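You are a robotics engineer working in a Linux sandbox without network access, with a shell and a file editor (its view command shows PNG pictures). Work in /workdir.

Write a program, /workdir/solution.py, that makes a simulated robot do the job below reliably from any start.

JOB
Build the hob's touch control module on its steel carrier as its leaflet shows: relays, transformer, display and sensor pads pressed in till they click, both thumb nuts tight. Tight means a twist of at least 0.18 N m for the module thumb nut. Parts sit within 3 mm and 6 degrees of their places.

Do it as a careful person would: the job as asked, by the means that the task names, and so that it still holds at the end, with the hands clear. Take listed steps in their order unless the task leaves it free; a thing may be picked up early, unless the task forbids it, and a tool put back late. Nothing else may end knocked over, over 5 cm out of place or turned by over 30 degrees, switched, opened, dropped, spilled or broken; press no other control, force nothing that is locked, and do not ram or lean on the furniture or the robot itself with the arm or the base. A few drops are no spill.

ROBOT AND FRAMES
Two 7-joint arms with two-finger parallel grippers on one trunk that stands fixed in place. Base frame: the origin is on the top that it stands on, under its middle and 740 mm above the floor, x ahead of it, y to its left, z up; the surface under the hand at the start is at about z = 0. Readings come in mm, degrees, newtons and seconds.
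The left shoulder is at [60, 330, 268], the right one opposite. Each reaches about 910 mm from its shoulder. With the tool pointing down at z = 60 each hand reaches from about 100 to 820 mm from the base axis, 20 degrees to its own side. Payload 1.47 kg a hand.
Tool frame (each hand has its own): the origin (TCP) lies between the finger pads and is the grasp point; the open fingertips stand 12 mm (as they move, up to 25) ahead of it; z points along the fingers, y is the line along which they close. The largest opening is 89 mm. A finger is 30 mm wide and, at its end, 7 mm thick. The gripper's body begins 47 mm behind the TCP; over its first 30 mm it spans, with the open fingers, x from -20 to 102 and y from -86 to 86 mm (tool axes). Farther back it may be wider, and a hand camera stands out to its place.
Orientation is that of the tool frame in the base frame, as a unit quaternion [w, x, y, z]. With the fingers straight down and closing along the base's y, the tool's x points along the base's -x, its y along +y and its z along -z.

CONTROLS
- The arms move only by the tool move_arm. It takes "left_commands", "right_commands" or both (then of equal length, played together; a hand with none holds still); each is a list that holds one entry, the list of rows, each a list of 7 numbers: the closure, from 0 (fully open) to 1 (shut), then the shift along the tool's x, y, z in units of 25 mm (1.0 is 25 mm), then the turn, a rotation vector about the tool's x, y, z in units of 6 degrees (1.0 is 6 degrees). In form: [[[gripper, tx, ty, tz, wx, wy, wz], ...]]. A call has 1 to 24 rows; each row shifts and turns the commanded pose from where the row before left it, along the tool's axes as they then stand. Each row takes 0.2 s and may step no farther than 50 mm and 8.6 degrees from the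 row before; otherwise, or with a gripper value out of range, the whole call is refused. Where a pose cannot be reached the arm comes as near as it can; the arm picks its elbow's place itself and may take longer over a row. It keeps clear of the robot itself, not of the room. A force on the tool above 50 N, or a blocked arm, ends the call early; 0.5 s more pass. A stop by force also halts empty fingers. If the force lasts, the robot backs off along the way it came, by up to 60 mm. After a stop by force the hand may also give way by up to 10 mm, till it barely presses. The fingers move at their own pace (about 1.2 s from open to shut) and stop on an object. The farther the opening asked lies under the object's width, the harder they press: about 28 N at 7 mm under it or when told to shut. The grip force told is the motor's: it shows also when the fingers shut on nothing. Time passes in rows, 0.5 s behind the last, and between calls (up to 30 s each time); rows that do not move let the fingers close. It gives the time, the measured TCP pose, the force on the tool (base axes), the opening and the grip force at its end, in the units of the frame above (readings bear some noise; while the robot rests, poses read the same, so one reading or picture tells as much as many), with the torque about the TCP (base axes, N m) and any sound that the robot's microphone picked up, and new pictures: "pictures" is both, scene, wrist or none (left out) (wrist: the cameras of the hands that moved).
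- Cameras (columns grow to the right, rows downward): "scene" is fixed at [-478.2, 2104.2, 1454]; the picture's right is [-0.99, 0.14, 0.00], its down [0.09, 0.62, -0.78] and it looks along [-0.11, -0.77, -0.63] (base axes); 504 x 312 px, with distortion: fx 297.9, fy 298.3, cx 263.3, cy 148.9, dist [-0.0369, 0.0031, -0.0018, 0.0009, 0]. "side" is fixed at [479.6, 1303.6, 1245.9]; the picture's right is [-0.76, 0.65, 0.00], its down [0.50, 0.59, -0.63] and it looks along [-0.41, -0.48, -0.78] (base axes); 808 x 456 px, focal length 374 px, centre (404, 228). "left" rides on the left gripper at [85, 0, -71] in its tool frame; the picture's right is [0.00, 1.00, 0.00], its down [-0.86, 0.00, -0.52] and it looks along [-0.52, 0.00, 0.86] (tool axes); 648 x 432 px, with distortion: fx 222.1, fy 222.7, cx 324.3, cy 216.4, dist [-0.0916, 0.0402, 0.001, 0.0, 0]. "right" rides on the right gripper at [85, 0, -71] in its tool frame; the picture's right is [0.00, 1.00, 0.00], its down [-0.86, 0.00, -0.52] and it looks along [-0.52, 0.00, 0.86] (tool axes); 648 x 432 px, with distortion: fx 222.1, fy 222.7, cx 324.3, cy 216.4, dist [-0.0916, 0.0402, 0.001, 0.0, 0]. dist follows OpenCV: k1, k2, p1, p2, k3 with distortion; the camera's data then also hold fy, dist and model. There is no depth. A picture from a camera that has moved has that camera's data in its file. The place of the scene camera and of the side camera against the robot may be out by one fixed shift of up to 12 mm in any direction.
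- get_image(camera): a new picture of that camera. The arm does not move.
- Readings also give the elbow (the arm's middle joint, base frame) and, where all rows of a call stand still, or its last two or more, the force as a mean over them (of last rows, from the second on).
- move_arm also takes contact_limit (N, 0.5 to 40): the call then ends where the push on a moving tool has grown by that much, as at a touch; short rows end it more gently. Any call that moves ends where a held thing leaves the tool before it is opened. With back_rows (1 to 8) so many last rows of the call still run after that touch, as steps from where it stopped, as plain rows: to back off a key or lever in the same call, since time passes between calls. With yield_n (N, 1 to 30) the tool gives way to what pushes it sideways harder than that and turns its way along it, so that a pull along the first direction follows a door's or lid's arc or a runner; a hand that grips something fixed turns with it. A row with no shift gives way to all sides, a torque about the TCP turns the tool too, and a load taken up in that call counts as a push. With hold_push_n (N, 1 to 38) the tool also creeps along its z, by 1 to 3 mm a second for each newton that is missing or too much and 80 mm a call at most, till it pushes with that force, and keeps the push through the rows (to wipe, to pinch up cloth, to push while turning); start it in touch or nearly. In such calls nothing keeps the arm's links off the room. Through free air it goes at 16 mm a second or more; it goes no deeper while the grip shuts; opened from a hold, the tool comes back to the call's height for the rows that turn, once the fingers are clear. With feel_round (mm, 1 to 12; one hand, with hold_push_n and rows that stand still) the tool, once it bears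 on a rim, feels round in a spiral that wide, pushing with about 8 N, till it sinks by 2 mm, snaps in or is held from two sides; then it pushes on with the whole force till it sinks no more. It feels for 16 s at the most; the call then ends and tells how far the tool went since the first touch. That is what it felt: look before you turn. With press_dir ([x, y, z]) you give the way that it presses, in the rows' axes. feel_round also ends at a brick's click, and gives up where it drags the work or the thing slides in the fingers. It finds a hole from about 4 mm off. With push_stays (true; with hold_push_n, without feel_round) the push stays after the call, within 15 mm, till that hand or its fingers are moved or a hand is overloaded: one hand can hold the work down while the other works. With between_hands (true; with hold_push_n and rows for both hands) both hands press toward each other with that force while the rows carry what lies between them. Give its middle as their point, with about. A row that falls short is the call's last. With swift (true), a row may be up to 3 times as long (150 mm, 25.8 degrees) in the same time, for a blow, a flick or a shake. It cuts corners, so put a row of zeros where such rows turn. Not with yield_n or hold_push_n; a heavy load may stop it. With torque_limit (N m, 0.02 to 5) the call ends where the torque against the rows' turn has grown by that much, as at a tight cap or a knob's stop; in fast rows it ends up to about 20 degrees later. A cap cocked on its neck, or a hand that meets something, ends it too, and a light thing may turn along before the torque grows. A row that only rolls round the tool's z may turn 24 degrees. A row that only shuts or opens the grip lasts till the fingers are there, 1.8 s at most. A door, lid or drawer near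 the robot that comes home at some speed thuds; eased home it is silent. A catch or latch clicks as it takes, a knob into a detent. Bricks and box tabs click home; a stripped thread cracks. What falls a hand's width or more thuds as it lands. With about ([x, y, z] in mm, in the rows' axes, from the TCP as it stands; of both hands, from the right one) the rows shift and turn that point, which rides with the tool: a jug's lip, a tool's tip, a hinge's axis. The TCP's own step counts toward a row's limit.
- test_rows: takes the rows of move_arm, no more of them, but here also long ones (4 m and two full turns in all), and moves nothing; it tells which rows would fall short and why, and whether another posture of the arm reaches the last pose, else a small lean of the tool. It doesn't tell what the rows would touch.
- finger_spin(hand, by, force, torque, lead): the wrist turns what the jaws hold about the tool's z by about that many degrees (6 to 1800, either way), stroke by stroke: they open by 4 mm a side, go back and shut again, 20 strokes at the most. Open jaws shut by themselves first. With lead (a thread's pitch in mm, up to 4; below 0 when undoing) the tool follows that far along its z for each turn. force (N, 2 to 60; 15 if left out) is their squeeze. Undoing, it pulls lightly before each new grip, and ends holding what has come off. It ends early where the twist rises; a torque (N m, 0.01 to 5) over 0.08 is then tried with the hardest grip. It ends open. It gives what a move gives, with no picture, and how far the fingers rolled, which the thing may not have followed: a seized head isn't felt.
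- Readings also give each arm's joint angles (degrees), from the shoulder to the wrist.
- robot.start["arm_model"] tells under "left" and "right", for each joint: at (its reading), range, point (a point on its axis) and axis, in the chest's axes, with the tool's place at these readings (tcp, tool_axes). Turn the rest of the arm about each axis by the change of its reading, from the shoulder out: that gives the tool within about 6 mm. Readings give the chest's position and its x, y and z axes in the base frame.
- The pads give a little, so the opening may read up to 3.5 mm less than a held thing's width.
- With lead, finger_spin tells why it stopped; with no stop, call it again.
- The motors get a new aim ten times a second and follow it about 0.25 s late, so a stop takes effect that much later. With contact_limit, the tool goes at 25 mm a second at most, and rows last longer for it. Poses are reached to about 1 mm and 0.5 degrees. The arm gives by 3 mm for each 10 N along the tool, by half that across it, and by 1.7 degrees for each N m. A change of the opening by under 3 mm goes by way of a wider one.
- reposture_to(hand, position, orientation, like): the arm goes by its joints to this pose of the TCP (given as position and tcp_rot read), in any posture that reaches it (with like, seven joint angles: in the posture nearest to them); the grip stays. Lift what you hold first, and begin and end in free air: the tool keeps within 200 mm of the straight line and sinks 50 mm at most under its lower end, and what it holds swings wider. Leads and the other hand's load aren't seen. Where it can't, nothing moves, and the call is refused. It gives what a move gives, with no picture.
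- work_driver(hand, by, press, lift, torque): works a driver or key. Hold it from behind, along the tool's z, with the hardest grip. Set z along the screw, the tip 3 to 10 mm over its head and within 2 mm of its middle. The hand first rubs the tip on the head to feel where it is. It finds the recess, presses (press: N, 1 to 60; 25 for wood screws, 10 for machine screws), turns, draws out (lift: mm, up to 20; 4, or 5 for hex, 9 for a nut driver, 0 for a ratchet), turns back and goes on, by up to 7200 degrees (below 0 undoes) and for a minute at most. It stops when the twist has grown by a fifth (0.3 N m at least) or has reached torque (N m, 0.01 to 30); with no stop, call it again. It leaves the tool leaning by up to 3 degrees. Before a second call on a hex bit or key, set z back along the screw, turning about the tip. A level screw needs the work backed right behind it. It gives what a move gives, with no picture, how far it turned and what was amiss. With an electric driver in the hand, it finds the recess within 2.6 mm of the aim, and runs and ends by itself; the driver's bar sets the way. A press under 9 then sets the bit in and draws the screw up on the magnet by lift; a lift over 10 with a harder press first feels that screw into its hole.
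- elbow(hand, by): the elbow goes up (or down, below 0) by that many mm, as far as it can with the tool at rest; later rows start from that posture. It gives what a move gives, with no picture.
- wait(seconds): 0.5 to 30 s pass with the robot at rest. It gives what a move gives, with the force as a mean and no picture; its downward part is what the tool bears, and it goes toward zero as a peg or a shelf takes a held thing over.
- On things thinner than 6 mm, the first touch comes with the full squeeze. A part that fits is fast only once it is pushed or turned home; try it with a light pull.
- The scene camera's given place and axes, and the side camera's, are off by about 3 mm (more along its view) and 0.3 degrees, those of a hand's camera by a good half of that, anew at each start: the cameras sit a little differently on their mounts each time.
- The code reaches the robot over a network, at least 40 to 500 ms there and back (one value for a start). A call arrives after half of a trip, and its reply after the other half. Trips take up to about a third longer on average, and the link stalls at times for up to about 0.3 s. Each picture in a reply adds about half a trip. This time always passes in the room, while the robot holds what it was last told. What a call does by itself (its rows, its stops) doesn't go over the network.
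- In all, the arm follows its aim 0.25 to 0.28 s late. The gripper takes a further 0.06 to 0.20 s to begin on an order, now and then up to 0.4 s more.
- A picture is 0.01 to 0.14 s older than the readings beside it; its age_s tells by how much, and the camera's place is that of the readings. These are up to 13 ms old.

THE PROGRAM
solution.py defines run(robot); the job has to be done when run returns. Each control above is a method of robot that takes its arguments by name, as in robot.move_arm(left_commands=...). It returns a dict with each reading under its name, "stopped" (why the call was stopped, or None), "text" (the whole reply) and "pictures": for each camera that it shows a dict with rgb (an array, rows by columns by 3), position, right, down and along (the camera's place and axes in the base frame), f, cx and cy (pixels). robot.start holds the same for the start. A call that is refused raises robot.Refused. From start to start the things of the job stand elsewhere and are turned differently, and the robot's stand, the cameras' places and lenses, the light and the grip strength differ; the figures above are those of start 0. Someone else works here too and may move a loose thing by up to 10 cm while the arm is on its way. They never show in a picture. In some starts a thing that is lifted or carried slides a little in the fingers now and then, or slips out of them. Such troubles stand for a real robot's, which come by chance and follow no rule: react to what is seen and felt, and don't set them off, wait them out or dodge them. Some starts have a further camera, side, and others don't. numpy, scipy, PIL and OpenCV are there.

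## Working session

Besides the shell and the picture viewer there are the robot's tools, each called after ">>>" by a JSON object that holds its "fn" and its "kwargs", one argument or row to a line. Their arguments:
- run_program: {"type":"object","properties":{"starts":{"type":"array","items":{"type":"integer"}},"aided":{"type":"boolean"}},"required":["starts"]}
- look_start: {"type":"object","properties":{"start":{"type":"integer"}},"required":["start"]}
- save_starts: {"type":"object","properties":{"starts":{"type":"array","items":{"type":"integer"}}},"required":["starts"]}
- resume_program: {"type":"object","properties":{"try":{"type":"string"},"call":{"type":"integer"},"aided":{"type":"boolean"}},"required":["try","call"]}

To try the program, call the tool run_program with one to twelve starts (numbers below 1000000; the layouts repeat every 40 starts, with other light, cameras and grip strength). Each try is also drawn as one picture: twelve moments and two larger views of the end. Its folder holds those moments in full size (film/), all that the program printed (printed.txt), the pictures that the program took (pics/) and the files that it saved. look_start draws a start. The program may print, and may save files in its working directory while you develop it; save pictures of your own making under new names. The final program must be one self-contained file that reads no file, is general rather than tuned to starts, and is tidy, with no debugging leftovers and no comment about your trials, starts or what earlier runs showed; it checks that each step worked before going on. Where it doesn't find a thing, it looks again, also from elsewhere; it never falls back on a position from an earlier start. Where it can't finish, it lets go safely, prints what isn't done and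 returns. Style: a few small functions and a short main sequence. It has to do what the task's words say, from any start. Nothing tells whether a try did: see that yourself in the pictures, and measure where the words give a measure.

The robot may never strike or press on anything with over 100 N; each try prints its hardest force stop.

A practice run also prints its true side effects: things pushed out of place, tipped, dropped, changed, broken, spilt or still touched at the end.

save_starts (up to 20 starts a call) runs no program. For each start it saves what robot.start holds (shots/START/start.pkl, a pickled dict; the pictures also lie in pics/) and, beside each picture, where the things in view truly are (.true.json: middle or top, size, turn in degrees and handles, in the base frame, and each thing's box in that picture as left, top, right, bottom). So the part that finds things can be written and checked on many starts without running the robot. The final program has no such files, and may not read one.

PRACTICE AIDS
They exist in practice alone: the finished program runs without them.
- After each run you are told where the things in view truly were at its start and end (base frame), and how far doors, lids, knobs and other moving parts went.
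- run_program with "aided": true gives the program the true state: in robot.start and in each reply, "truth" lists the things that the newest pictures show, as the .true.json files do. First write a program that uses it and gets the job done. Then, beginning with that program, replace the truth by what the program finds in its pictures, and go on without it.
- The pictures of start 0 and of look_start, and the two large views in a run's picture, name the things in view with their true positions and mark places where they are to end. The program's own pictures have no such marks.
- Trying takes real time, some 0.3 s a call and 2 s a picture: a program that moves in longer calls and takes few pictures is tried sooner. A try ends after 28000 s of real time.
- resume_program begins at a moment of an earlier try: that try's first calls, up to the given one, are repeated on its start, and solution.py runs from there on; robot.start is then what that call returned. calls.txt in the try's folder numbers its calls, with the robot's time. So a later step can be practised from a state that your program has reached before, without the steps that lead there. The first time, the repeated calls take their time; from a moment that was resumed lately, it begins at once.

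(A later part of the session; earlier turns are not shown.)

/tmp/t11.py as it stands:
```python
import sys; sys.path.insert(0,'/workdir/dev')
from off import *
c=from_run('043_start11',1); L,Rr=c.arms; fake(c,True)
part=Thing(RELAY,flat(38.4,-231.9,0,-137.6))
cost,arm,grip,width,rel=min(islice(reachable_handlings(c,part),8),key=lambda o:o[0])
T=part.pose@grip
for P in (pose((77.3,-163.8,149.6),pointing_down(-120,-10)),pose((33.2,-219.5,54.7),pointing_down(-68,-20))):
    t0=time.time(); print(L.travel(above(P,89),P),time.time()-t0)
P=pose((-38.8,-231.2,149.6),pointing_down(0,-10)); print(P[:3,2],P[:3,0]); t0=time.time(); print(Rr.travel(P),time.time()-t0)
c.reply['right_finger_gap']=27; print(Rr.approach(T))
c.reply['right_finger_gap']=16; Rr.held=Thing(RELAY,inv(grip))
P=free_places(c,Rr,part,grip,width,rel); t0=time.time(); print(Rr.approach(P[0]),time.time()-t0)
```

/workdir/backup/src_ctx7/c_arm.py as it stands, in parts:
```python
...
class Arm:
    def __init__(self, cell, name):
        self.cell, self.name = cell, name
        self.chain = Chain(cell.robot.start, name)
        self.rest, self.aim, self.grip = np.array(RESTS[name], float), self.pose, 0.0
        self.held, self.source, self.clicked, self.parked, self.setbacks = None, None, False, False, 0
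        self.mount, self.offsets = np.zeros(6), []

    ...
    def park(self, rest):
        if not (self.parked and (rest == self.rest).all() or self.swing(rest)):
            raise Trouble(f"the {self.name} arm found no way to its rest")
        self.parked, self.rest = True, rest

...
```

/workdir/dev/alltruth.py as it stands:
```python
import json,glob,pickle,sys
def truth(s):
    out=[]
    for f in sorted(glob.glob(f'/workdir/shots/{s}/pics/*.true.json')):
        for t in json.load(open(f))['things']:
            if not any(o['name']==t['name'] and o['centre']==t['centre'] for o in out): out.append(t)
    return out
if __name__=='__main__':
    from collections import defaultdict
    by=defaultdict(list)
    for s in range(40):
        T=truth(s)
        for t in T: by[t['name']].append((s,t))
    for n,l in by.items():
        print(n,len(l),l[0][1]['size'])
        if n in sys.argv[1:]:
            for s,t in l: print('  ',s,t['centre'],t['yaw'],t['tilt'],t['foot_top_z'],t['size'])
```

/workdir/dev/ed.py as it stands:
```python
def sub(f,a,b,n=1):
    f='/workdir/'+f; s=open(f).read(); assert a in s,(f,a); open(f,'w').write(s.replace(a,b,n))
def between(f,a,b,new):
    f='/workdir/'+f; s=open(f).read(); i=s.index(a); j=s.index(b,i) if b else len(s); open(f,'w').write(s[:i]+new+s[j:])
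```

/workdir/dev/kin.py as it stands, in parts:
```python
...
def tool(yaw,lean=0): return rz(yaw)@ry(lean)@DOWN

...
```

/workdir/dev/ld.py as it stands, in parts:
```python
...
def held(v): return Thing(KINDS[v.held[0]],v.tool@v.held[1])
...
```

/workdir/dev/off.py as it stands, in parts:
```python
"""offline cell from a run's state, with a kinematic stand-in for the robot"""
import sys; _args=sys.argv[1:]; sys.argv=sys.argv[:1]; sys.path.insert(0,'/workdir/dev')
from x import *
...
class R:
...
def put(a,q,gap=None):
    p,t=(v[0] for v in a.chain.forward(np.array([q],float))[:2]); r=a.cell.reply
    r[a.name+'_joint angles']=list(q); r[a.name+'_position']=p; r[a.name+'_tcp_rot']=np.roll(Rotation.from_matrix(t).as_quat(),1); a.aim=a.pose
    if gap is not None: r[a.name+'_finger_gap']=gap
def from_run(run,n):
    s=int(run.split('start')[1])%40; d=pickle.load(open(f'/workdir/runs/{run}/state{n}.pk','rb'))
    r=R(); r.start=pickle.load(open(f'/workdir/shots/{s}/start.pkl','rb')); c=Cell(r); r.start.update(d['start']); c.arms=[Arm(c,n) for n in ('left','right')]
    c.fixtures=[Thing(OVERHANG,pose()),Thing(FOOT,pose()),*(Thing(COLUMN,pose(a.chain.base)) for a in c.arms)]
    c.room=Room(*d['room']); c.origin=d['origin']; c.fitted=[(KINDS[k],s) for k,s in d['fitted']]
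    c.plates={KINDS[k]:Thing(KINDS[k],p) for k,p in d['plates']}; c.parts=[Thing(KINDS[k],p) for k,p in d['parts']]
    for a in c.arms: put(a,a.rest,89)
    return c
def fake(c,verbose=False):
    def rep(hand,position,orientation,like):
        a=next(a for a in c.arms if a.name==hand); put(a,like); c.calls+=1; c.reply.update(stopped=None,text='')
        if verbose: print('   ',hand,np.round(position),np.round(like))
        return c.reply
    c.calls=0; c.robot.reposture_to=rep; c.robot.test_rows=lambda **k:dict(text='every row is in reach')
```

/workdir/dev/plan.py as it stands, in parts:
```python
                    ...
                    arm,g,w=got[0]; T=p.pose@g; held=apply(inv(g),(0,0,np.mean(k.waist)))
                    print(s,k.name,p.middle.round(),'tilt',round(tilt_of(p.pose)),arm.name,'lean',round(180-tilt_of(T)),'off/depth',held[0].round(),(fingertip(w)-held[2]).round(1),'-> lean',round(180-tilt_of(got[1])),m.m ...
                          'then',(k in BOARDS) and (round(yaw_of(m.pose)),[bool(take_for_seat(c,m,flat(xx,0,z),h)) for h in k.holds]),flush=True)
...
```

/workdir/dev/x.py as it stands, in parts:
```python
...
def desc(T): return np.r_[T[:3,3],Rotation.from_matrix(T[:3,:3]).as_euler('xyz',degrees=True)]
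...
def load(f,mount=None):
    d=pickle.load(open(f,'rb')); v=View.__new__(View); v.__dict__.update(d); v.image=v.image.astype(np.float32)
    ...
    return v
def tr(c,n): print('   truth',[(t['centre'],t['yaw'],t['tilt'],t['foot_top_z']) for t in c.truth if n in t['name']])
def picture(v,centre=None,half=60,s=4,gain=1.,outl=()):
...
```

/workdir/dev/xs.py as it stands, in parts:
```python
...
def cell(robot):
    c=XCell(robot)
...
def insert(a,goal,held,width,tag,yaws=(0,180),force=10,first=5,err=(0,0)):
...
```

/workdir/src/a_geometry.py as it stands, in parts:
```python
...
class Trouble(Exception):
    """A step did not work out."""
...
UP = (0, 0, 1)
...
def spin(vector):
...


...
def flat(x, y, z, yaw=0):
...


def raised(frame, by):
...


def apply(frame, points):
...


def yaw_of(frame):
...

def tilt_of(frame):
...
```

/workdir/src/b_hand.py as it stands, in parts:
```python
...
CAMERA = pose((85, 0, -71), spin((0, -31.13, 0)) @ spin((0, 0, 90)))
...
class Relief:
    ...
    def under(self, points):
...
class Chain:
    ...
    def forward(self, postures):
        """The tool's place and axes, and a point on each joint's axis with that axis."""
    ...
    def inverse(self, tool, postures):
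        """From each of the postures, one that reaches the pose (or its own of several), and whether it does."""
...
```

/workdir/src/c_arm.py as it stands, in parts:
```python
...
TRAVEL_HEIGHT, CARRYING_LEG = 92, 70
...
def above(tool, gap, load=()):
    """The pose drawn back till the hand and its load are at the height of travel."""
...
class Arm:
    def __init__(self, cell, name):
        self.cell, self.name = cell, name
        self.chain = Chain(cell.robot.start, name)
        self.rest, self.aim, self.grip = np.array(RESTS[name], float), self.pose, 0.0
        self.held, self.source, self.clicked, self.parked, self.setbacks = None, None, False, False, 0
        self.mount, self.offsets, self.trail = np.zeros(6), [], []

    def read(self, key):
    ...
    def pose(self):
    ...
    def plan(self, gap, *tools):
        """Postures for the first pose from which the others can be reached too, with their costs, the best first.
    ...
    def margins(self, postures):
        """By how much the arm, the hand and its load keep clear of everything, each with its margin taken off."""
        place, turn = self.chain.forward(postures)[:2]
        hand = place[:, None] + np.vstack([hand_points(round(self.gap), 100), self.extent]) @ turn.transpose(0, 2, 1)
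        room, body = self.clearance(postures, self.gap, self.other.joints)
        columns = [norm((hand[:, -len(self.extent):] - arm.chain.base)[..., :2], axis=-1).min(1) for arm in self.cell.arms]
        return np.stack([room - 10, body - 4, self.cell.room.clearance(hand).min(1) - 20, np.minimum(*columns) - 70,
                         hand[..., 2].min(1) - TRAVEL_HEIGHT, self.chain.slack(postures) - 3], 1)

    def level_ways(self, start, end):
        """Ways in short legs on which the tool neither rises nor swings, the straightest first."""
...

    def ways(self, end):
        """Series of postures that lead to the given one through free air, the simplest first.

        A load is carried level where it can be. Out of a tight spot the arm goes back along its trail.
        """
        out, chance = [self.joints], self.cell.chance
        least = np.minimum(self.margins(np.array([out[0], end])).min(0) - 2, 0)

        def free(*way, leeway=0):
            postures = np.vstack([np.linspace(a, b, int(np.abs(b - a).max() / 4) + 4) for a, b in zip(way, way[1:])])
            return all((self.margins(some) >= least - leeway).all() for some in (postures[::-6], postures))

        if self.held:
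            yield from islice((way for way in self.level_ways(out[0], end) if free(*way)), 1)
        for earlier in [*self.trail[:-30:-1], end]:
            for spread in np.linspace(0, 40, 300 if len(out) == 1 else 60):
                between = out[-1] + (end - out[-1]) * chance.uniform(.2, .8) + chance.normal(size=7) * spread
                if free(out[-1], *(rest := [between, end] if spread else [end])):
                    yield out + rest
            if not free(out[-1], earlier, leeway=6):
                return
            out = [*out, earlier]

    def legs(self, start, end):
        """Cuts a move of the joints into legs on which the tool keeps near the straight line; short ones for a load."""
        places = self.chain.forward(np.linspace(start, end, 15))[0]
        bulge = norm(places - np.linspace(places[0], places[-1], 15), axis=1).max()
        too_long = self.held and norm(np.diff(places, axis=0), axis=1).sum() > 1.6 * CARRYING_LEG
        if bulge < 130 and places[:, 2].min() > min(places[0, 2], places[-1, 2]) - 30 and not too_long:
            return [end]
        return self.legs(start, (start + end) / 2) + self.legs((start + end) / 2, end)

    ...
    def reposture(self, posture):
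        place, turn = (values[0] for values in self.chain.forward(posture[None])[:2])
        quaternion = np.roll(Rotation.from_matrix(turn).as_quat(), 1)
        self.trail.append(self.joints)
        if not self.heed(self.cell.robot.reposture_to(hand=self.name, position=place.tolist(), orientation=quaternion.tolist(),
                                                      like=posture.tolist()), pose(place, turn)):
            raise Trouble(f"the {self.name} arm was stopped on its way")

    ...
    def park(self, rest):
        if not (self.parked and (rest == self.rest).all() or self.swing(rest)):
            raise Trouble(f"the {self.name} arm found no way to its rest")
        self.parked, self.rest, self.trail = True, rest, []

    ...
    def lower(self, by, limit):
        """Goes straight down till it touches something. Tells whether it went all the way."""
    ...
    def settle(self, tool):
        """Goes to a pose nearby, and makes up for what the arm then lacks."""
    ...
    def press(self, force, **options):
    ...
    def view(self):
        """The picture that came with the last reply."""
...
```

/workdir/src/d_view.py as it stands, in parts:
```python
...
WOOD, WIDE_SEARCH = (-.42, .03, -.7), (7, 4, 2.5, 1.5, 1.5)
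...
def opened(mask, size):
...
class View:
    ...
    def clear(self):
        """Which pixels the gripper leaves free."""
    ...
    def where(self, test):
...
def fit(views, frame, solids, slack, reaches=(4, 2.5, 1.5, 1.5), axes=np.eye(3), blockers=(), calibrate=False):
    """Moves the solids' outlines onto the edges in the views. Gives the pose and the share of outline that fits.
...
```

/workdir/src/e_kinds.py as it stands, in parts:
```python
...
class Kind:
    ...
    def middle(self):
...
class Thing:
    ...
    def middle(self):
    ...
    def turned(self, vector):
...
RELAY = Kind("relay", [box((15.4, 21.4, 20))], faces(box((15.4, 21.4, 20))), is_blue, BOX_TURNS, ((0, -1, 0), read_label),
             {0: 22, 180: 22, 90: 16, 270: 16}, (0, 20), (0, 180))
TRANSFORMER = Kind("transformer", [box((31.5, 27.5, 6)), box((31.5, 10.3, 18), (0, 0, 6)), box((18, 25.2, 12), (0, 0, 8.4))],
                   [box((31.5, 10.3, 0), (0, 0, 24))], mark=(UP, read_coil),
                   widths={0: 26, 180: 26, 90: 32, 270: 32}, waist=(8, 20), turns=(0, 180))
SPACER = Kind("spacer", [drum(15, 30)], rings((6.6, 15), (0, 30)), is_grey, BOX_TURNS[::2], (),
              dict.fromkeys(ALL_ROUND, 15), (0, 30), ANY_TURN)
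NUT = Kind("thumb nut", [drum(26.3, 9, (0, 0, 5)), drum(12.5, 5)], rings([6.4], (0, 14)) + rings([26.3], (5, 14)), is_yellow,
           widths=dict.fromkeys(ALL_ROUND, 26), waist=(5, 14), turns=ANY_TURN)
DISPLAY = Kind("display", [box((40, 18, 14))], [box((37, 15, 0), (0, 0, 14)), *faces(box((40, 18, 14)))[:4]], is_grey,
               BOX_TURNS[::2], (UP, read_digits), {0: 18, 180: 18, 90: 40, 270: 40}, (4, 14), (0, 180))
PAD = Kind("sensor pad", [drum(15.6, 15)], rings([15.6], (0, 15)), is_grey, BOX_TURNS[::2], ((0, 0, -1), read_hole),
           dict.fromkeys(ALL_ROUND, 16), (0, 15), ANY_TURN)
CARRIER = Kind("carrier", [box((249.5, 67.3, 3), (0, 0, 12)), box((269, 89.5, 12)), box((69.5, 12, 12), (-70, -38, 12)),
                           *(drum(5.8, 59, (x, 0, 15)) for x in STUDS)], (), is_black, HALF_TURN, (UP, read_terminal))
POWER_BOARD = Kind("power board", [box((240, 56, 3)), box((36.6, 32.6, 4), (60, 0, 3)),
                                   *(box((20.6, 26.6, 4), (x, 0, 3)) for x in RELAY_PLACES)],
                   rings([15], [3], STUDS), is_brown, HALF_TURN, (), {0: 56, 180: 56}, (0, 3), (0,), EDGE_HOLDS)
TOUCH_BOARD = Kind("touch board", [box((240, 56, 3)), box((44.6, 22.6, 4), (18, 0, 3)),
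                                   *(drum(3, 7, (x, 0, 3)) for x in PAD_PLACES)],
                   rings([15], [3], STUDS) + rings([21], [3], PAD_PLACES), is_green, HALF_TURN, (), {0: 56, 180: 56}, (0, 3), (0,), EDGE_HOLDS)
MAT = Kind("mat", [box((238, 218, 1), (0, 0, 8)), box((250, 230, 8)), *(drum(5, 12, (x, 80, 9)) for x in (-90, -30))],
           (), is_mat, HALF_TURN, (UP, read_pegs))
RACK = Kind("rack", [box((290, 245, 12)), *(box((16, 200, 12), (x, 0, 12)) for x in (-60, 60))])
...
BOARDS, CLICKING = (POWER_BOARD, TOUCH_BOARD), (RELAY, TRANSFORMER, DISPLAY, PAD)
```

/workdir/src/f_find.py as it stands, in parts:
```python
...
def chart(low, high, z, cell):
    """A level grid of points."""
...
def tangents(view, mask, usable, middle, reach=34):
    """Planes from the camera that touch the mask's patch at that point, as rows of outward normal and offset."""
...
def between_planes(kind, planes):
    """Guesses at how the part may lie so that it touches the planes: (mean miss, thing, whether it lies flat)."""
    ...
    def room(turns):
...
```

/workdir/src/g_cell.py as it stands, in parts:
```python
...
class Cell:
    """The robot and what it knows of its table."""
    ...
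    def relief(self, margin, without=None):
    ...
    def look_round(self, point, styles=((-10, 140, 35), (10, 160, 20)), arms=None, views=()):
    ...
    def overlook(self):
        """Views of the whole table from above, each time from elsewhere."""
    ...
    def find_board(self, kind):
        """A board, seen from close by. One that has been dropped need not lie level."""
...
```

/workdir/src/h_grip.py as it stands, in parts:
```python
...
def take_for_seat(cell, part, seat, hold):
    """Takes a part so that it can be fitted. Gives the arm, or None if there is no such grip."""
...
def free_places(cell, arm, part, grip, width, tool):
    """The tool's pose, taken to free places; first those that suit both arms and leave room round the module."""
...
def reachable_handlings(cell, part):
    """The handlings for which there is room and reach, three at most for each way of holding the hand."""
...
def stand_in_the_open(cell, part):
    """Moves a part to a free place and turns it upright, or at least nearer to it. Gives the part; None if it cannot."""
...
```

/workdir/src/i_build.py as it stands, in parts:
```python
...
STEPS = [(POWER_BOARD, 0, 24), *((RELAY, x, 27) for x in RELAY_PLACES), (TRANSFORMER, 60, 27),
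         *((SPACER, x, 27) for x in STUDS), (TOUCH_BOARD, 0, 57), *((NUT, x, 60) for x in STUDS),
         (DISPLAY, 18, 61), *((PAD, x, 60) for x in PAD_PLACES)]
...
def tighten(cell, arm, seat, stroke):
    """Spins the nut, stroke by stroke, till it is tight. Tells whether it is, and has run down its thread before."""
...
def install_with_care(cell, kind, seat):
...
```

```bash
cd /workdir/dev; cat > /tmp/t11c.py <<'EOF'
import sys; sys.path.insert(0,'/workdir/dev')
from off import *
c=from_run('043_start11',1); L,Rr=c.arms; fake(c,False)
part=Thing(RELAY,flat(38.4,-231.9,0,-137.6))
cost,arm,grip,width,rel=min(islice(reachable_handlings(c,part),8),key=lambda o:o[0])
T=part.pose@grip
c.reply['right_finger_gap']=16; Rr.held=Thing(RELAY,inv(grip)); A=above(T,16,Rr.load)
q=Rr.plan(16,A,T)[0][1]; put(Rr,q)
P=free_places(c,Rr,part,grip,width,rel)
def bent(self,start,end,spread,n=3):
    least = np.minimum(self.margins(np.array([start, end])).min(0) - 2, 0)
    def short(vias,k=8):
        way=[start,*vias.reshape(-1,7),end]
        return self.margins(np.vstack([np.linspace(a,b,k,endpoint=False) for a,b in zip(way,way[1:])]))-least
    def misses(v): return np.r_[np.minimum(short(v)-8,0).ravel(),np.diff([start,*v.reshape(-1,7),end],axis=0).ravel()/30]
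    g=np.linspace(start,end,n+2)[1:-1]+c.chance.normal(size=7)*spread
    v=least_squares(misses,g.ravel(),max_nfev=25,diff_step=None).x
    return short(v,25).min(),v.reshape(-1,7)
np.set_printoptions(precision=0)
for goal in [Rr.rest]+[Rr.plan(16,above(p,16,Rr.load),p)[0][1] for p in P[:4]]:
    for spread in (0,15,25,35):
        t0=time.time(); m,v=bent(Rr,q,goal,spread); print(spread,round(m,1),f'{time.time()-t0:.1f}',Rr.chain.forward(v)[0].ravel(), v[0])
EOF
python /tmp/t11c.py
```

```text
0 -12.8 3.8 [-155. -347.  235.  363. -148.  274.  464.  -71.  541.] [120. -30. -12. 172.  52. 103.   7.]
15 -12.8 3.8 [ 253. -228.  441.  356.   -4.  277.  536.  -82.  464.] [ 77. -24.  17. 177. -91. 141.  91.]
25 -3.1 3.5 [ 204. -164.  233.  245. -153.  202.  511. -151.  693.] [131. -32.  -9. 170. -56. 109.  54.]
35 -41.9 3.3 [ 420. -483.  193.  565. -296.  311.  547. -215.  384.] [ 164.  -15. -161.  115.  -43.   97. -121.]
0 -12.5 3.1 [-140. -399.  210.  340. -312.  134.  252. -140.  141.] [136. -35.  -6. 171.  49.  97.  34.]
15 -7.1 3.5 [-250. -418.  313.  204. -145.  133.  330. -144.  153.] [130. -24.  13. 171.  94. 111. 109.]
25 -76.1 2.6 [-136. -223.  139.  -98. -272.  141. -116.  154.  387.] [145.   8.  23. 133. -17.  96.  35.]
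35 -114.8 3.8 [ -42. -434.  506.  444. -144.  615.  233. -218.  287.] [ 171.   64. -171.  129.  -55.  154.   -8.]
0 -25.6 3.6 [ -71.  -87.  225.  -28. -120.  229.   51.  -11.  202.] [165. -51.  -1. 172. -61.  78. -28.]
15 -17.3 3.9 [-203. -410.  261.  237. -232.  132.  233.   73.  148.] [123. -30.  11. 172.  75. 108.  13.]
25 -17.4 4.4 [ -42. -296.  274.  -42. -266.  397.  -93. -306.  623.] [112. -27.  29. 141.   9. 122. -14.]
35 -22.9 4.6 [ 223. -254.  538.  155.  -22.  516.  106.   23.  284.] [ 53. -21. -32. 174. 151. 167.  42.]
0 -5.0 3.9 [ -87. -364.  159.  172.  -72.  142.   95.  -84.  132.] [138. -35.  -6. 169.  30.  91.  71.]
15 -65.2 5.1 [  99. -154.  139.  521.   -2.  553. -181. -371.  314.] [154. -52.  -7. 182. -47.  92.  66.]
25 -76.6 4.2 [-147. -103.  376. -488. -225.  511.  108. -201.  217.] [159. -53. -25. 137.  -5.  73.  44.]
35 -107.9 2.8 [-227. -210.  281. -403. -452.  454.   69. -190.  431.] [ 156.  124. -181.  160. -178.  190.   -5.]
0 6.0 2.6 [ 232. -181.  242.  158.  -81.  260.  179.   62.  167.] [120. -30.  -5. 171. -58. 109.  -3.]
15 5.7 3.0 [ 216. -182.  247.  271. -308.  312.  199.  -84.  233.] [119. -20.   2. 170. -54. 111.  42.]
25 -85.0 4.7 [  -0. -159.  144. -225. -245.  139.  382. -397.  465.] [ 77. -24.  58. 151.  -5.  83. -18.]
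35 -31.1 5.2 [ 113. -420.  497.  230. -378.  343.  371. -275.  403.] [-62. -27.  56. 165. -72. 156.  58.]
```

```bash
cd /workdir/dev; cat > /tmp/t11d.py <<'EOF'
exec(open('/tmp/t11c.py').read().split('def bent')[0])
def tree(self,start,end,N=1500,deep=3):
    least = np.minimum(self.margins(np.array([start, end])).min(0) - 2, 0); chance=c.chance
    def free(*way):
        postures = np.vstack([np.linspace(a, b, int(np.abs(b - a).max() / 4) + 4) for a, b in zip(way, way[1:])])
        return all((self.margins(some) >= least).all() and self.chain.forward(some)[0][:,0].min()>-100 for some in (postures[::-6], postures))
    trees=[[start]],[[end]]
    for step,order in enumerate((1,-1)*(N//2)):
        own,opp=trees[::order]
        branch=own[int(len(own)*chance.uniform()**3*(step>100))]
        stride=(opp[0][0]-branch[-1])*chance.uniform()**2*.8+chance.normal(size=7)*min(1,step/100)*chance.uniform(size=7)*(25,25,45,25,80,50,80)
        p=branch[-1]+stride
        if len(branch)<=deep and free(branch[-1],p):
            own.append([*branch,p])
            rest=min(opp,key=lambda b:norm(b[-1]-p)+40*len(b))
            if free(p,rest[-1]): return step,[*branch,p,*rest[::-1]][::order]
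    return N,None
np.set_printoptions(precision=0)
for goal in [Rr.rest]+[Rr.plan(16,above(p,16,Rr.load),p)[0][1] for p in P[:4]]:
    for rep in range(3):
        t0=time.time(); n,w=tree(Rr,q,goal,4000); print(n,f'{time.time()-t0:.1f}',w and Rr.chain.forward(np.array(w[1:-1]))[0].ravel())
EOF
python /tmp/t11d.py
```

```text
4000 30.6 None
1896 15.8 [ 118. -222.  211.   97.  -38.  345.  297. -185.  329.  321.   87.  559.]
4000 26.9 None
1406 7.7 [  69. -104.  174.  155. -151.  352.  213.  -94.  227.  197. -325.  332.]
2134 12.9 [ 144.  -60.  222.  343. -168.  198.  128. -131.  259.]
2492 15.0 [  40. -213.  595.   22. -228.  516.  136. -171.  531.  220. -299.  323.]
1544 8.8 [  62. -123.  494.  425. -298.  500.  207. -167.  457.]
846 6.9 [ -16. -200.  142.  227. -202.  278.  312. -100.  339.  390.    2.  301.]
4000 27.1 None
3028 19.9 [ 168. -130.  247.  157. -215.  500.  280. -182.  218.  153.   26.  219.]
4000 26.0 None
3832 21.1 [  31. -220.  216.  170. -171.  228.  289.   78.  256.  436.  -61.  201.   31.   41.  248.]
4000 24.7 None
4000 26.9 None
4000 26.5 None
```

```bash
cd /workdir/dev; cat > /tmp/t11e.py <<'EOF'
exec(open('/tmp/t11c.py').read().split('def bent')[0])
shares=eval(os.environ['SH']); W=np.array(eval(os.environ['W']))
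def bent(self,start,end):
    least = np.minimum(self.margins(np.array([start, end])).min(0) - 2, 0)
    def short(vias,k=7):
        way=[start,*vias.reshape(-1,7),end]
        return self.margins(np.vstack([np.linspace(a,b,k,endpoint=False) for a,b in zip(way,way[1:])]))-least
    def misses(v): return np.r_[np.minimum(short(v)-8,0).ravel(),np.diff([start,*v.reshape(-1,7),end],axis=0).ravel()/50]
    G=[start+np.outer(shares,end-start)+c.chance.normal(size=(len(shares),7))*W*c.chance.uniform() for _ in range(150)]
    g=min(G,key=lambda g:norm(misses(g)))
    v=least_squares(misses,g.ravel(),max_nfev=20).x
    return short(v,25).min(),v.reshape(-1,7)
np.set_printoptions(precision=0)
t0=time.time()
for goal in [Rr.rest]+[Rr.plan(16,above(p,16,Rr.load),p)[0][1] for p in P[:3]]:
    R_=[bent(Rr,q,goal) for _ in range(5)]
    print([(round(m),round(Rr.chain.forward(v)[0][:,0].min())) for m,v in R_],time.time()-t0)
EOF
(SH='(.1,.5,.9)' W='(15,10,20,10,60,30,40)' python /tmp/t11e.py > /tmp/o1 &  SH='(.15,.85)' W='(15,10,20,10,60,30,40)' python /tmp/t11e.py > /tmp/o2; wait); cat /tmp/o1 /tmp/o2
```

```text
[(-5, -101), (-20, 65), (-2, 241), (6, 195), (6, 201)] 22.711548566818237
[(-28, 192), (-40, -48), (6, 200), (6, 132), (0, 129)] 44.87096858024597
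[(-2, -23), (-12, -226), (6, 143), (-3, 52), (6, 244)] 63.89727234840393
[(-8, -38), (6, 161), (-21, -65), (4, 125), (6, 78)] 83.5504744052887
[(-9, 176), (-35, 36), (-12, 147), (2, 105), (-19, 169)] 15.847045421600342
[(-9, -178), (-10, 154), (-11, 93), (-2, 200), (-17, 125)] 30.48430848121643
[(-14, -193), (6, 194), (4, 262), (6, 210), (6, 165)] 44.346243143081665
[(-8, 179), (-21, 149), (-17, -135), (0, 215), (-12, 182)] 57.230043172836304
```

```bash
cd /workdir/dev; cat > /tmp/e4.py <<'EOF'
from ed import *
f='src/c_arm.py'
between(f,"    def ways(self, end):","    def legs(",'''    def detours(self, start, end, spare):
        """Ways by the joints: the direct one, then some by way of a random posture, then some bent round what is in the way."""
        def misses(stops):
            way = [start, *stops.reshape(-1, 7), end]
            return np.r_[np.minimum(spare(way, 8) - 8, 0).ravel(), np.diff(way, axis=0).ravel() / 50]

        chance = self.cell.chance
        yield [start, end]
        for spread in np.linspace(0, 40, 200):
            yield [start, start + (end - start) * chance.uniform(.2, .8) + chance.normal(size=7) * spread, end]
        for _ in range(6):
            noise = chance.normal(size=(150, 3, 7)) * chance.uniform(size=(150, 1, 1)) * (15, 10, 20, 10, 60, 30, 40)
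            guess = min(start + np.outer((.1, .5, .9), end - start) + noise, key=lambda stops: norm(misses(stops)))
            yield [start, *least_squares(misses, guess.ravel(), max_nfev=20).x.reshape(-1, 7), end]

    def ways(self, end):
        """Series of postures that lead to the given one through free air, the simplest first. A load is carried level."""
        def spare(way, count):
            return self.margins(np.vstack([np.linspace(a, b, count) for a, b in zip(way, way[1:])])) - least

        def is_free(way):
            return all(spare(way, count).min() >= 0 for count in (4, int(np.abs(np.diff(way, axis=0)).max() / 4) + 5))

        least = np.minimum(self.margins(np.array([self.joints, end])).min(0) - 2, 0)
        if self.held:
            yield from islice(filter(is_free, self.level_ways(self.joints, end)), 1)
        yield from filter(is_free, self.detours(self.joints, end, spare))

''')
sub(f,"self.mount, self.offsets, self.trail = np.zeros(6), [], []","self.mount, self.offsets = np.zeros(6), []")
sub(f,"        self.trail.append(self.joints)\n","")
sub(f,"self.parked, self.rest, self.trail = True, rest, []","self.parked, self.rest = True, rest")
sub(f,"hand[..., 2].min(1) - TRAVEL_HEIGHT, self","hand[..., 2].min(1) - TRAVEL_HEIGHT, place[:, 0] + 100, self")
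EOF
PYTHONPATH=. python /tmp/e4.py; python /tmp/t11.py
```

```text
    right [ 528. -284.  713.] [ 80.  -5. -70.  50.   0.  90.   0.]
    left [568. 650. 721.] [-51.   5.  18.  60.   7.  56.  47.]
    left [500.  95. 839.] [-21. -21.  36.  79.  14.  31.  93.]
    left [ 435. -156.  458.] [  2.  -5.  49. 103.   4.  35. 122.]
    left [  77. -164.  150.] [ 25.  11.  62. 127.  -6.  40. 151.]
True 0.9117472171783447
    left [ 151. -106.  113.] [  3.  22.  79. 131. -36.  49. -15.]
    left [  29. -208.  114.] [  28.   39.   74.  122.  -70.   48. -105.]
True 0.46416735649108887
[ 0.17  0.   -0.98] [-0.98  0.   -0.17]
    left [551. 137. 302.] [-48. -25.  74. 124. -22.  39. -21.]
    left [525. 199. 271.] [-70. -12.  88. 111.  -4.  67. -27.]
    left [466. 203. 341.] [-92.   1. 102.  98.  14.  95. -34.]
    left [528. 541. 292.] [-97.   9.  70. 105.   8.  68. -25.]
    left [332. 844. 196.] [-101.   16.   38.  112.    1.   40.  -17.]
    left [178. 996. 510.] [-80.  30.   0.  40.   0.  80.   0.]
    right [415.  28. 605.] [104.  -6. -56.  68.  -1.  85.  11.]
    right [ 123. -143.  362.] [136. -34. -41. 117. -13. 126. -19.]
    right [ -81. -391.  395.] [162. -78. -20. 152.  34. 103. -23.]
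    right [ -39. -231.  150.] [157. -69. -12. 174. -16.  84. -24.]
True 12.495492935180664
    right [ -14. -187.  178.] [133. -33.  -0. 155. -10.  89. -10.]
    right [  10. -201.  127.] [121. -28.   0. 161.  -6.  81.  -8.]
True
    right [ 109. -211.  153.] [116. -24.   4. 163. -23.  93.  -2.]
    right [ 183. -202.  212.] [112. -21.   8. 166. -40. 105.   3.]
    right [ 219. -177.  286.] [107. -18.  12. 168. -57. 117.   9.]
    right [ 216. -142.  358.] [102. -14.  16. 170. -74. 128.  15.]
    right [286. -99. 301.] [ 92. -18.   6. 165. -85. 105.   0.]
    right [348. -66. 269.] [ 82. -21.  -4. 161. -96.  81. -14.]
    right [ 329. -129.  214.] [ 77. -19.  -2. 155. -66.  80. -18.]
    right [ 263. -146.  168.] [ 72. -16.   0. 150. -37.  78. -22.]
    right [ 180. -108.  152.] [ 67. -14.   2. 144.  -8.  77. -26.]
    right [142. -70. 159.] [ 64. -13.   3. 141.   7.  76. -28.]
    right [112. -24. 178.] [ 62. -12.   4. 138.  22.  76. -30.]
    right [189. -64. 160.] [ 52.  -9.   3. 138.  13.  76. -26.]
    right [ 255. -122.  146.] [ 42.  -6.   1. 137.   4.  77. -23.]
    right [ 306. -193.  135.] [ 33.  -3.   0. 136.  -5.  77. -20.]
    right [ 340. -274.  128.] [ 23.  -0.  -1. 136. -13.  78. -16.]
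True 7.636369705200195
```

```bash
cd /workdir/dev; cat > /tmp/e5.py <<'EOF'
from ed import *
f='src/i_build.py'
between(f,"def push_home(","def tighten(",'''def thread(arm, tool, rim):
    """Tries a board lightly on its studs, each time set a little differently, till it slides onto them."""
    for along, across, turn in sorted(product((0, -1, 1), (0, -1, 1), (0, -1, 1, -2, 2)), key=norm)[:23]:
        trial = raised(tool @ arm.held.pose @ flat(1.3 * along, 1.2 * across, 0, .45 * turn) @ inv(arm.held.pose), rim + 3)
        arm.move(trial, 6)
        arm.settle(trial)
        arm.lower(8, 1.5)
        for height in (rim + 3, rim - 1):
            if rim - 4 < arm.pose[2, 3] - tool[2, 3] < height:
                arm.press(2)
        if arm.pose[2, 3] - tool[2, 3] < rim - 4:
            return
    arm.move(raised(tool, rim + 3), 6)


def push_home(arm, tool, rim):
    """Lowers the part into its seat, feels for the way in where it sticks, and presses it till it clicks or bears."""
    def short():
        return arm.pose[2, 3] - tool[2, 3]

    kind, arm.clicked = arm.held.kind, False
    if kind in BOARDS:
        thread(arm, tool, rim)
    arm.lower(short() + 2, 3)
    if short() > rim - 1.5 and kind is not PAD and not arm.clicked:
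        arm.press(10 if kind in CLICKING else 6, feel_round=4)
    if kind in CLICKING:
        for force in (6, 9, 12, 16, 22):
            if not arm.clicked and (short() < 2 or force < 12):
                arm.press(force)
        return arm.clicked
    for limit in (5, 8, 12):
        if short() > (7.5 if kind is NUT else .5) and short() < rim - 1.5:
            arm.lower(short() + 2, limit)
    return short() < (9 if kind is NUT else 4) and arm.gap > kind.widths[0] - 6


''')
EOF
PYTHONPATH=. python /tmp/e5.py
cat > dry.py <<'EOF'
"""kinematic dry run of the whole job on the true layouts (no perception, no physics)"""
import sys; args=sys.argv[1:]; sys.argv=sys.argv[:1]; sys.path.insert(0,'/workdir/dev')
from off import *
import x
from alltruth import truth
from types import SimpleNamespace as NS
def kind_of(t): return next((k for k in (RELAY,TRANSFORMER,SPACER,NUT,DISPLAY,PAD,CARRIER,POWER_BOARD,TOUCH_BOARD,MAT) if k.name in t['name']),None)
def make(s):
    r=R(); r.start=pickle.load(open(f'/workdir/shots/{s}/start.pkl','rb')); c=Cell(r)
    for t in truth(s):
        k=kind_of(t)
        if k is None: continue
        X,y,z=t['centre']
        if k is CARRIER: c.origin=flat(X,y,0,t['yaw'])
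        elif k in BOARDS: c.plates[k]=Thing(k,flat(X,y,24,t['yaw']))
        elif k is MAT: c.plates[k]=Thing(k,flat(X,y,0,t['yaw']))
        else:
            turn=spin((0,0,t['yaw']))@spin((0,t['tilt'],0) if k is not DISPLAY else (t['tilt'],0,0)); low=((k.corners-k.middle)@turn.T)[:,2].min()
            c.parts.append(Thing(k,pose((X,y,(9 if t['foot_top_z'][0]>5 else 0)-low),turn)@pose(-k.middle)))
    first,second=(c.plates[b].pose for b in BOARDS); c.plates[RACK]=Thing(RACK,flat(*(first+second)[:2,3]/2,0,yaw_of(first)))
    c.untouched=[p.middle for p in c.parts]
    return c
S=Counter(); notes=[]
def move(a,tool,step=30,**o):
    q=a.joints
    for f in (.33,.66,1):
        T=pose(a.aim[:3,3]+(tool[:3,3]-a.aim[:3,3])*f,tool[:3,:3]); q=a.chain.inverse(T,q[None])[0][0]
    put(a,q); a.aim=tool; a.parked=False; return True
def jaws(a,gap): a.cell.reply[a.name+'_finger_gap']=gap or S['w']; a.parked=False
Arm.move=move; Arm.jaws=jaws; Arm.settle=lambda a,t:None; Arm.lower=lambda a,by,l:move(a,raised(a.aim,-12))
Arm.look=lambda a:NS(tool=a.pose,eye=apply(a.pose,CAMERA[:3,3]))
x.fit=lambda v,frame,*a,**k:(frame,.9); Cell.align=lambda *a,**k:True; x.check_hold=lambda *a:None; x.tighten=lambda *a:True
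x.push_home=lambda a,tool,rim:move(a,tool)
Cell.survey=lambda c:c.overlook()
def examine(c,point):
    v=c.look_round(np.r_[point[:2],12],[(-10,62,35),(0,110,20),(-20,80,55),(-10,150,42)])
    if len(v)<3: notes.append(f'{len(v)} views at {point[:2].round()}')
    return min(c.parts,key=lambda p:norm(p.middle[:2]-point[:2]))
Cell.examine=examine
Cell.find_board=lambda c,k:(c.look_round(c.plates[k].middle),c.plates[k])[1]
_take=x.take
def take(c,a,part,grip,w):
    S['w']=w; r=_take(c,a,part,grip,w); S['take',r]+=1; return r
x.take=take
_set=x.set_down
def set_down(c,a,tool):
    th=_set(c,a,tool); k=th.kind; T=th.pose[:3,:3]; m=th.middle
    i=np.abs(T[2]).argmax(); ax=T[:,i]*np.sign(T[2,i]); T=Rotation.align_vectors([UP],[ax])[0].as_matrix()@T
    lvl=apply(th.pose,k.corners)[:,2].min(); lvl=min((0,9,15),key=lambda z:abs(z-lvl))
    th.pose=pose((*m[:2],lvl-((k.corners-k.middle)@T.T)[:,2].min()),T)@pose(-k.middle)
    if k in (SPACER,) and th.pose[2,2]<-.9: th.pose=th.turned((180,0,0)).pose
    S['down']+=1; return th
x.set_down=set_down
_lv=Arm.level_ways; _det=Arm.detours
def det(a,s,e,sp):
    S['unlevel']+=bool(a.held)
    for i,w in enumerate(_det(a,s,e,sp)):
        S['band']+=len(w)>3; yield w
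Arm.detours=det
_sw=Arm.swing
def sw(a,p):
    S['carry']+=bool(a.held); n=a.cell.calls; r=_sw(a,p); S['noway']+=not r; S['legs']+=(a.cell.calls-n)*bool(a.held); return r
Arm.swing=sw
x.print=lambda *a:notes.append(' '.join(map(str,a))[:90])
if __name__=='__main__':
  for s in map(int,args):
    c=make(s); fake(c); S.clear(); notes.clear(); t0=time.time()
    for a in c.arms: put(a,a.joints)
    try:
        c.overlook()
        for k,X,z in STEPS: x.install_with_care(c,k,flat(X,0,z))
        for a in c.arms: a.park(a.rest)
    except (Lost,Trouble) as e: notes.append(f'LOST {e} step {len(c.fitted)}')
    S.pop('w',0); print(s,f'{time.time()-t0:.0f}s',c.calls,{''.join(map(str,k)):v for k,v in S.items() if v},*Counter(notes).items(),flush=True)
EOF
export OMP_NUM_THREADS=1 OPENBLAS_NUM_THREADS=1; (timeout 550 python dry.py 7 29 > /tmp/d1 2>&1 & timeout 550 python dry.py 11 9 > /tmp/d2 2>&1; wait); cat /tmp/d1 /tmp/d2
```

```text
7 152s 234 {'carry': 17, 'band': 2, 'legs': 83, 'takeTrue': 17, 'down': 2}
29 139s 279 {'carry': 13, 'legs': 74, 'takeTrue': 13, 'down': 4} ('LOST no thumb nut is to be found step 10', 1)
11 103s 183 {'carry': 5, 'legs': 25, 'takeTrue': 5, 'down': 2} ('LOST no relay is to be found step 4', 1)
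9 185s 332 {'carry': 18, 'legs': 100, 'takeTrue': 18, 'down': 4} ('LOST no sensor pad is to be found step 15', 1)
```

```bash
cd /workdir/dev; python - <<'EOF'
from ed import *
sub('dev/dry.py',"    c.untouched=[","""    rng=np.random.default_rng(s)
    for k,n in Counter(k for k,_,_ in STEPS if k not in BOARDS).items():
        while sum(p.kind is k for p in c.parts)<n:
            p=(*rng.uniform((200,-330),(c.room.front-50,-50)),0); rel=c.relief(25); h=rel.under(np.array(p))
            if h<=9: c.parts.append(Thing(k,flat(*p[:2],h,rng.uniform(0,360))))
    c.untouched=[""")
EOF
cat > drops.py <<'EOF'
"""offline: boards dropped along the way from the rack to the carrier; is there a grip?"""
from dry import *
import x
from scipy.optimize import linprog
got=[]
def take(cell,arm,part,grip,width): got.append((arm,grip)); arm.held=Thing(part.kind,inv(grip)); return True
def set_down(cell,arm,tool): th=Thing(arm.held.kind,tool@arm.held.pose); arm.held=None; return th
x.take=take; x.set_down=set_down; Arm.approach=lambda s,t:True
ok=0;n=0
for s in map(int,args):
    rng=np.random.default_rng(s)
    for k,i in ((POWER_BOARD,0),(TOUCH_BOARD,8)):
      for f in (.15,.3,.45,.6):
        c=make(s); c.fitted+=[(kk,flat(xx,0,zz)) for kk,xx,zz in STEPS[:i]]
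        if i: c.plates.pop(POWER_BOARD); c.parts=[p for p in c.parts if p.kind in (NUT,PAD,DISPLAY)]
        b=c.plates[k]; dy=(yaw_of(c.origin)-yaw_of(b.pose)+180)%360-180
        F=flat(*(b.pose[:2,3]*(1-f)+c.origin[:2,3]*f+rng.normal(size=2)*10),0,yaw_of(b.pose)+dy*f)
        P=chart((-120,-28),(120.1,28.1),0,4).reshape(-1,3); h=c.relief(0,b).under(apply(F,P))
        a_,b_,z=linprog([0,0,1],A_ub=-np.c_[P[:,:2],np.ones(len(P))],b_ub=-h,bounds=[(None,None)]*3).x
        b.pose=F@pose((0,0,z),Rotation.align_vectors([(-a_,-b_,1)],[UP])[0].as_matrix()); got.clear(); t0=time.time()
        r='seat' if any(take_for_seat(c,b,flat(0,0,STEPS[i][2]),h) for h in k.holds) else 'open' if stand_in_the_open(c,b) else 'NONE'
        n+=1; ok+=r!='NONE'
        print(s,k.name[:5],f,F[:2,3].round(),'z',round(z),'pitch',round(np.degrees(np.arctan(a_))),'roll',round(np.degrees(np.arctan(b_))),r,desc(got[0][1]).round(1) if got else '',f'{time.time()-t0:.0f}s',flush=True)
print(ok,n)
EOF
export OMP_NUM_THREADS=1 OPENBLAS_NUM_THREADS=1; (timeout 550 python drops.py 0 4 9 > /tmp/d1 2>&1 & timeout 550 python drops.py 12 17 21 > /tmp/d2 2>&1; wait); cat /tmp/d1 /tmp/d2 | sed -E 's/ +/ /g'
```

```text
0 power 0.15 [327. 380.] z 24 pitch 0 roll 0 seat [ 0. -0. 19.6 180. 0. -0. ] 1s
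0 power 0.3 [340. 334.] z 20 pitch -7 roll -5 open [100. -0. 19.6 180. 0. -0. ] 3s
0 power 0.45 [335. 288.] z 24 pitch -6 roll 16 seat [-40. 0. 19.6 180. 0. 180. ] 0s
0 power 0.6 [360. 245.] z 25 pitch 3 roll -30 seat [ 0. -0. 15.5 180. 0. -0. ] 1s
0 touch 0.15 [413. 370.] z 24 pitch 0 roll 0 seat [ 0. -0. 19.6 180. 0. -0. ] 1s
0 touch 0.3 [404. 335.] z 20 pitch -8 roll -5 seat [ 0. -0. 19.6 180. 0. -0. ] 1s
0 touch 0.45 [377. 283.] z 13 pitch -5 roll -6 seat [ 0. -0. 19.6 180. 0. -0. ] 1s
0 touch 0.6 [379. 229.] z 20 pitch 3 roll 3 seat [ 0. -0. 15.5 180. 0. -0. ] 1s
4 power 0.15 [195. 119.] z 24 pitch 0 roll 0 seat [ 0. -0. 19.6 180. 0. -0. ] 0s
4 power 0.3 [215. 77.] z 23 pitch -4 roll 0 seat [ 0. -0. 15.5 180. 0. -0. ] 0s
4 power 0.45 [177. 20.] z 52 pitch 15 roll 0 seat [ 0. -0. 15.5 180. 0. -0. ] 1s
4 power 0.6 [184. -29.] z 61 pitch 22 roll 0 seat [ 0. -0. 15.5 180. 0. -0. ] 1s
4 touch 0.15 [276. 101.] z 24 pitch 0 roll 0 seat [ 0. -0. 19.6 180. 0. -0. ] 0s
4 touch 0.3 [274. 68.] z 21 pitch -9 roll 0 seat [ 40. -0. 19.6 180. 0. -0. ] 0s
4 touch 0.45 [255. 11.] z 21 pitch -3 roll 0 seat [ 0. -0. 15.5 180. 0. -0. ] 1s
4 touch 0.6 [217. -18.] z 39 pitch -3 roll -37 seat [ 0. -0. 15.5 180. 0. -0. ] 0s
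9 power 0.15 [259. 407.] z 24 pitch 0 roll 0 open [-20. 0. 19.6 180. 0. 180. ] 8s
9 power 0.3 [231. 375.] z 19 pitch -6 roll 13 NONE 3s
9 power 0.45 [239. 328.] z 24 pitch 0 roll 0 seat [ 0. -0. 15.5 180. 0. -0. ] 1s
9 power 0.6 [212. 299.] z 23 pitch -3 roll 7 open [-60. 0. 19.6 180. 0. -0. ] 5s
9 touch 0.15 [356. 412.] z 24 pitch 0 roll 0 open [ -0. 0. 19.6 180. 0. 180. ] 6s
9 touch 0.3 [303. 395.] z 24 pitch 0 roll 0 open [ 0. -0. 19.6 180. 0. -0. ] 6s
9 touch 0.45 [287. 368.] z 23 pitch -6 roll -6 seat [ -0. 0. 19.6 180. 0. 180. ] 0s
9 touch 0.6 [260. 306.] z 27 pitch 1 roll 2 seat [ 0. -0. 15.5 180. 0. -0. ] 0s
23 24
12 power 0.15 [298. 431.] z 24 pitch 0 roll 0 seat [ 0. -0. 19.6 180. 0. -0. ] 1s
12 power 0.3 [302. 377.] z 22 pitch -4 roll 0 seat [ 0. -0. 15.5 180. 0. -0. ] 1s
12 power 0.45 [307. 308.] z 50 pitch -6 roll -52 NONE 0s
12 power 0.6 [282. 256.] z 67 pitch 25 roll 0 seat [ 0. -0. 15.5 180. 0. -0. ] 1s
12 touch 0.15 [389. 425.] z 24 pitch 0 roll 0 seat [ 0. -0. 19.6 180. 0. -0. ] 1s
12 touch 0.3 [370. 371.] z 20 pitch -9 roll 0 seat [ 0. -0. 15.5 180. 0. -0. ] 1s
12 touch 0.45 [332. 318.] z 26 pitch 0 roll -3 seat [ -0. 0. 15.5 180. 0. 180. ] 1s
12 touch 0.6 [322. 285.] z 28 pitch -3 roll -18 seat [ 0. -0. 15.5 180. 0. -0. ] 1s
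17 power 0.15 [314. 381.] z 25 pitch 0 roll 2 seat [ 40. -0. 19.6 180. 0. -0. ] 2s
17 power 0.3 [309. 315.] z 20 pitch -3 roll 3 seat [ -0. 0. 15.5 180. 0. 180. ] 0s
17 power 0.45 [307. 277.] z 11 pitch -3 roll 10 seat [ 0. -0. 19.6 180. 0. -0. ] 0s
17 power 0.6 [329. 218.] z 13 pitch 5 roll -3 seat [ 0. -0. 19.6 180. 0. -0. ] 1s
17 touch 0.15 [394. 387.] z 24 pitch 0 roll 0 seat [ -0. 0. 19.6 180. 0. 180. ] 1s
17 touch 0.3 [368. 344.] z 21 pitch -6 roll 7 seat [ 0. -0. 19.6 180. 0. -0. ] 1s
17 touch 0.45 [365. 302.] z 12 pitch 0 roll 0 seat [ -0. 0. 19.6 180. 0. 180. ] 0s
17 touch 0.6 [387. 227.] z 37 pitch 0 roll -53 NONE 0s
21 power 0.15 [230. 371.] z 24 pitch 0 roll 0 seat [ 40. -0. 19.6 180. 0. -0. ] 2s
21 power 0.3 [203. 334.] z 24 pitch 0 roll 0 seat [ 40. -0. 19.6 180. 0. -0. ] 1s
21 power 0.45 [214. 270.] z 20 pitch 0 roll 11 seat [ 0. -0. 19.6 180. 0. -0. ] 1s
21 power 0.6 [200. 229.] z 15 pitch 0 roll 0 seat [ 0. -0. 19.6 180. 0. -0. ] 0s
21 touch 0.15 [318. 369.] z 24 pitch 0 roll 0 seat [ 0. -0. 19.6 180. 0. -0. ] 1s
21 touch 0.3 [303. 327.] z 24 pitch -8 roll 4 seat [-40. 0. 19.6 180. 0. 180. ] 1s
21 touch 0.45 [258. 266.] z 25 pitch 1 roll -1 seat [ -0. 0. 15.5 180. 0. 180. ] 1s
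21 touch 0.6 [267. 252.] z 17 pitch -5 roll -4 seat [ -0. 0. 19.6 180. 0. 180. ] 1s
22 24
```

```bash
cd /workdir/dev; python - <<'EOF'
from ed import *
between('src/g_cell.py',"    def find_board(self, kind):","",'''    def find_board(self, kind):
        """A board, seen from close by. One that has been dropped need not lie level."""
        board = self.plates[kind]
        views = self.look_round(board.middle)
        level, share = fit(views, board.pose, kind.outlines, (3, 3, 0, 0, 0, 1.5), WIDE_SEARCH)
        guesses = [level]
        if views and share < .6:
            planes = np.vstack([tangents(view, opened(view.where(kind.colour), 3), view.clear, board.middle, 170) for view in views])
            guesses += [guess.turned(twin).pose for _, guess, _ in between_planes(kind, planes)
                        if tilt_of(guess.pose) < 60 for twin in kind.twins]
        fits = [(level, share + .06), *(fit(views, guess, kind.outlines, 3, WIDE_SEARCH) for guess in guesses)]
        board.pose, share = max(fits, key=lambda result: result[1])
        if share < .38:
            raise Trouble(f"the {kind.name} is not where it was seen")
        return board
''')
EOF
export OMP_NUM_THREADS=1 OPENBLAS_NUM_THREADS=1; (timeout 570 python dry.py 12 17 20 > /tmp/d1 2>&1 & timeout 570 python dry.py 15 19 11 > /tmp/d2 2>&1; wait); cat /tmp/d1 /tmp/d2
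```

```text
12 133s 219 {'carry': 16, 'legs': 82, 'takeTrue': 16, 'down': 1}
17 145s 201 {'carry': 17, 'legs': 74, 'takeTrue': 17, 'down': 2}
20 136s 209 {'carry': 16, 'legs': 75, 'takeTrue': 16, 'down': 1}
15 172s 258 {'carry': 19, 'legs': 103, 'takeTrue': 19, 'down': 4}
19 213s 312 {'carry': 17, 'legs': 76, 'takeTrue': 17, 'down': 3} ('Trying again: there is no way to grip the sensor pad.', 6) ('LOST the sensor pad could not be fitted step 15', 1)
```

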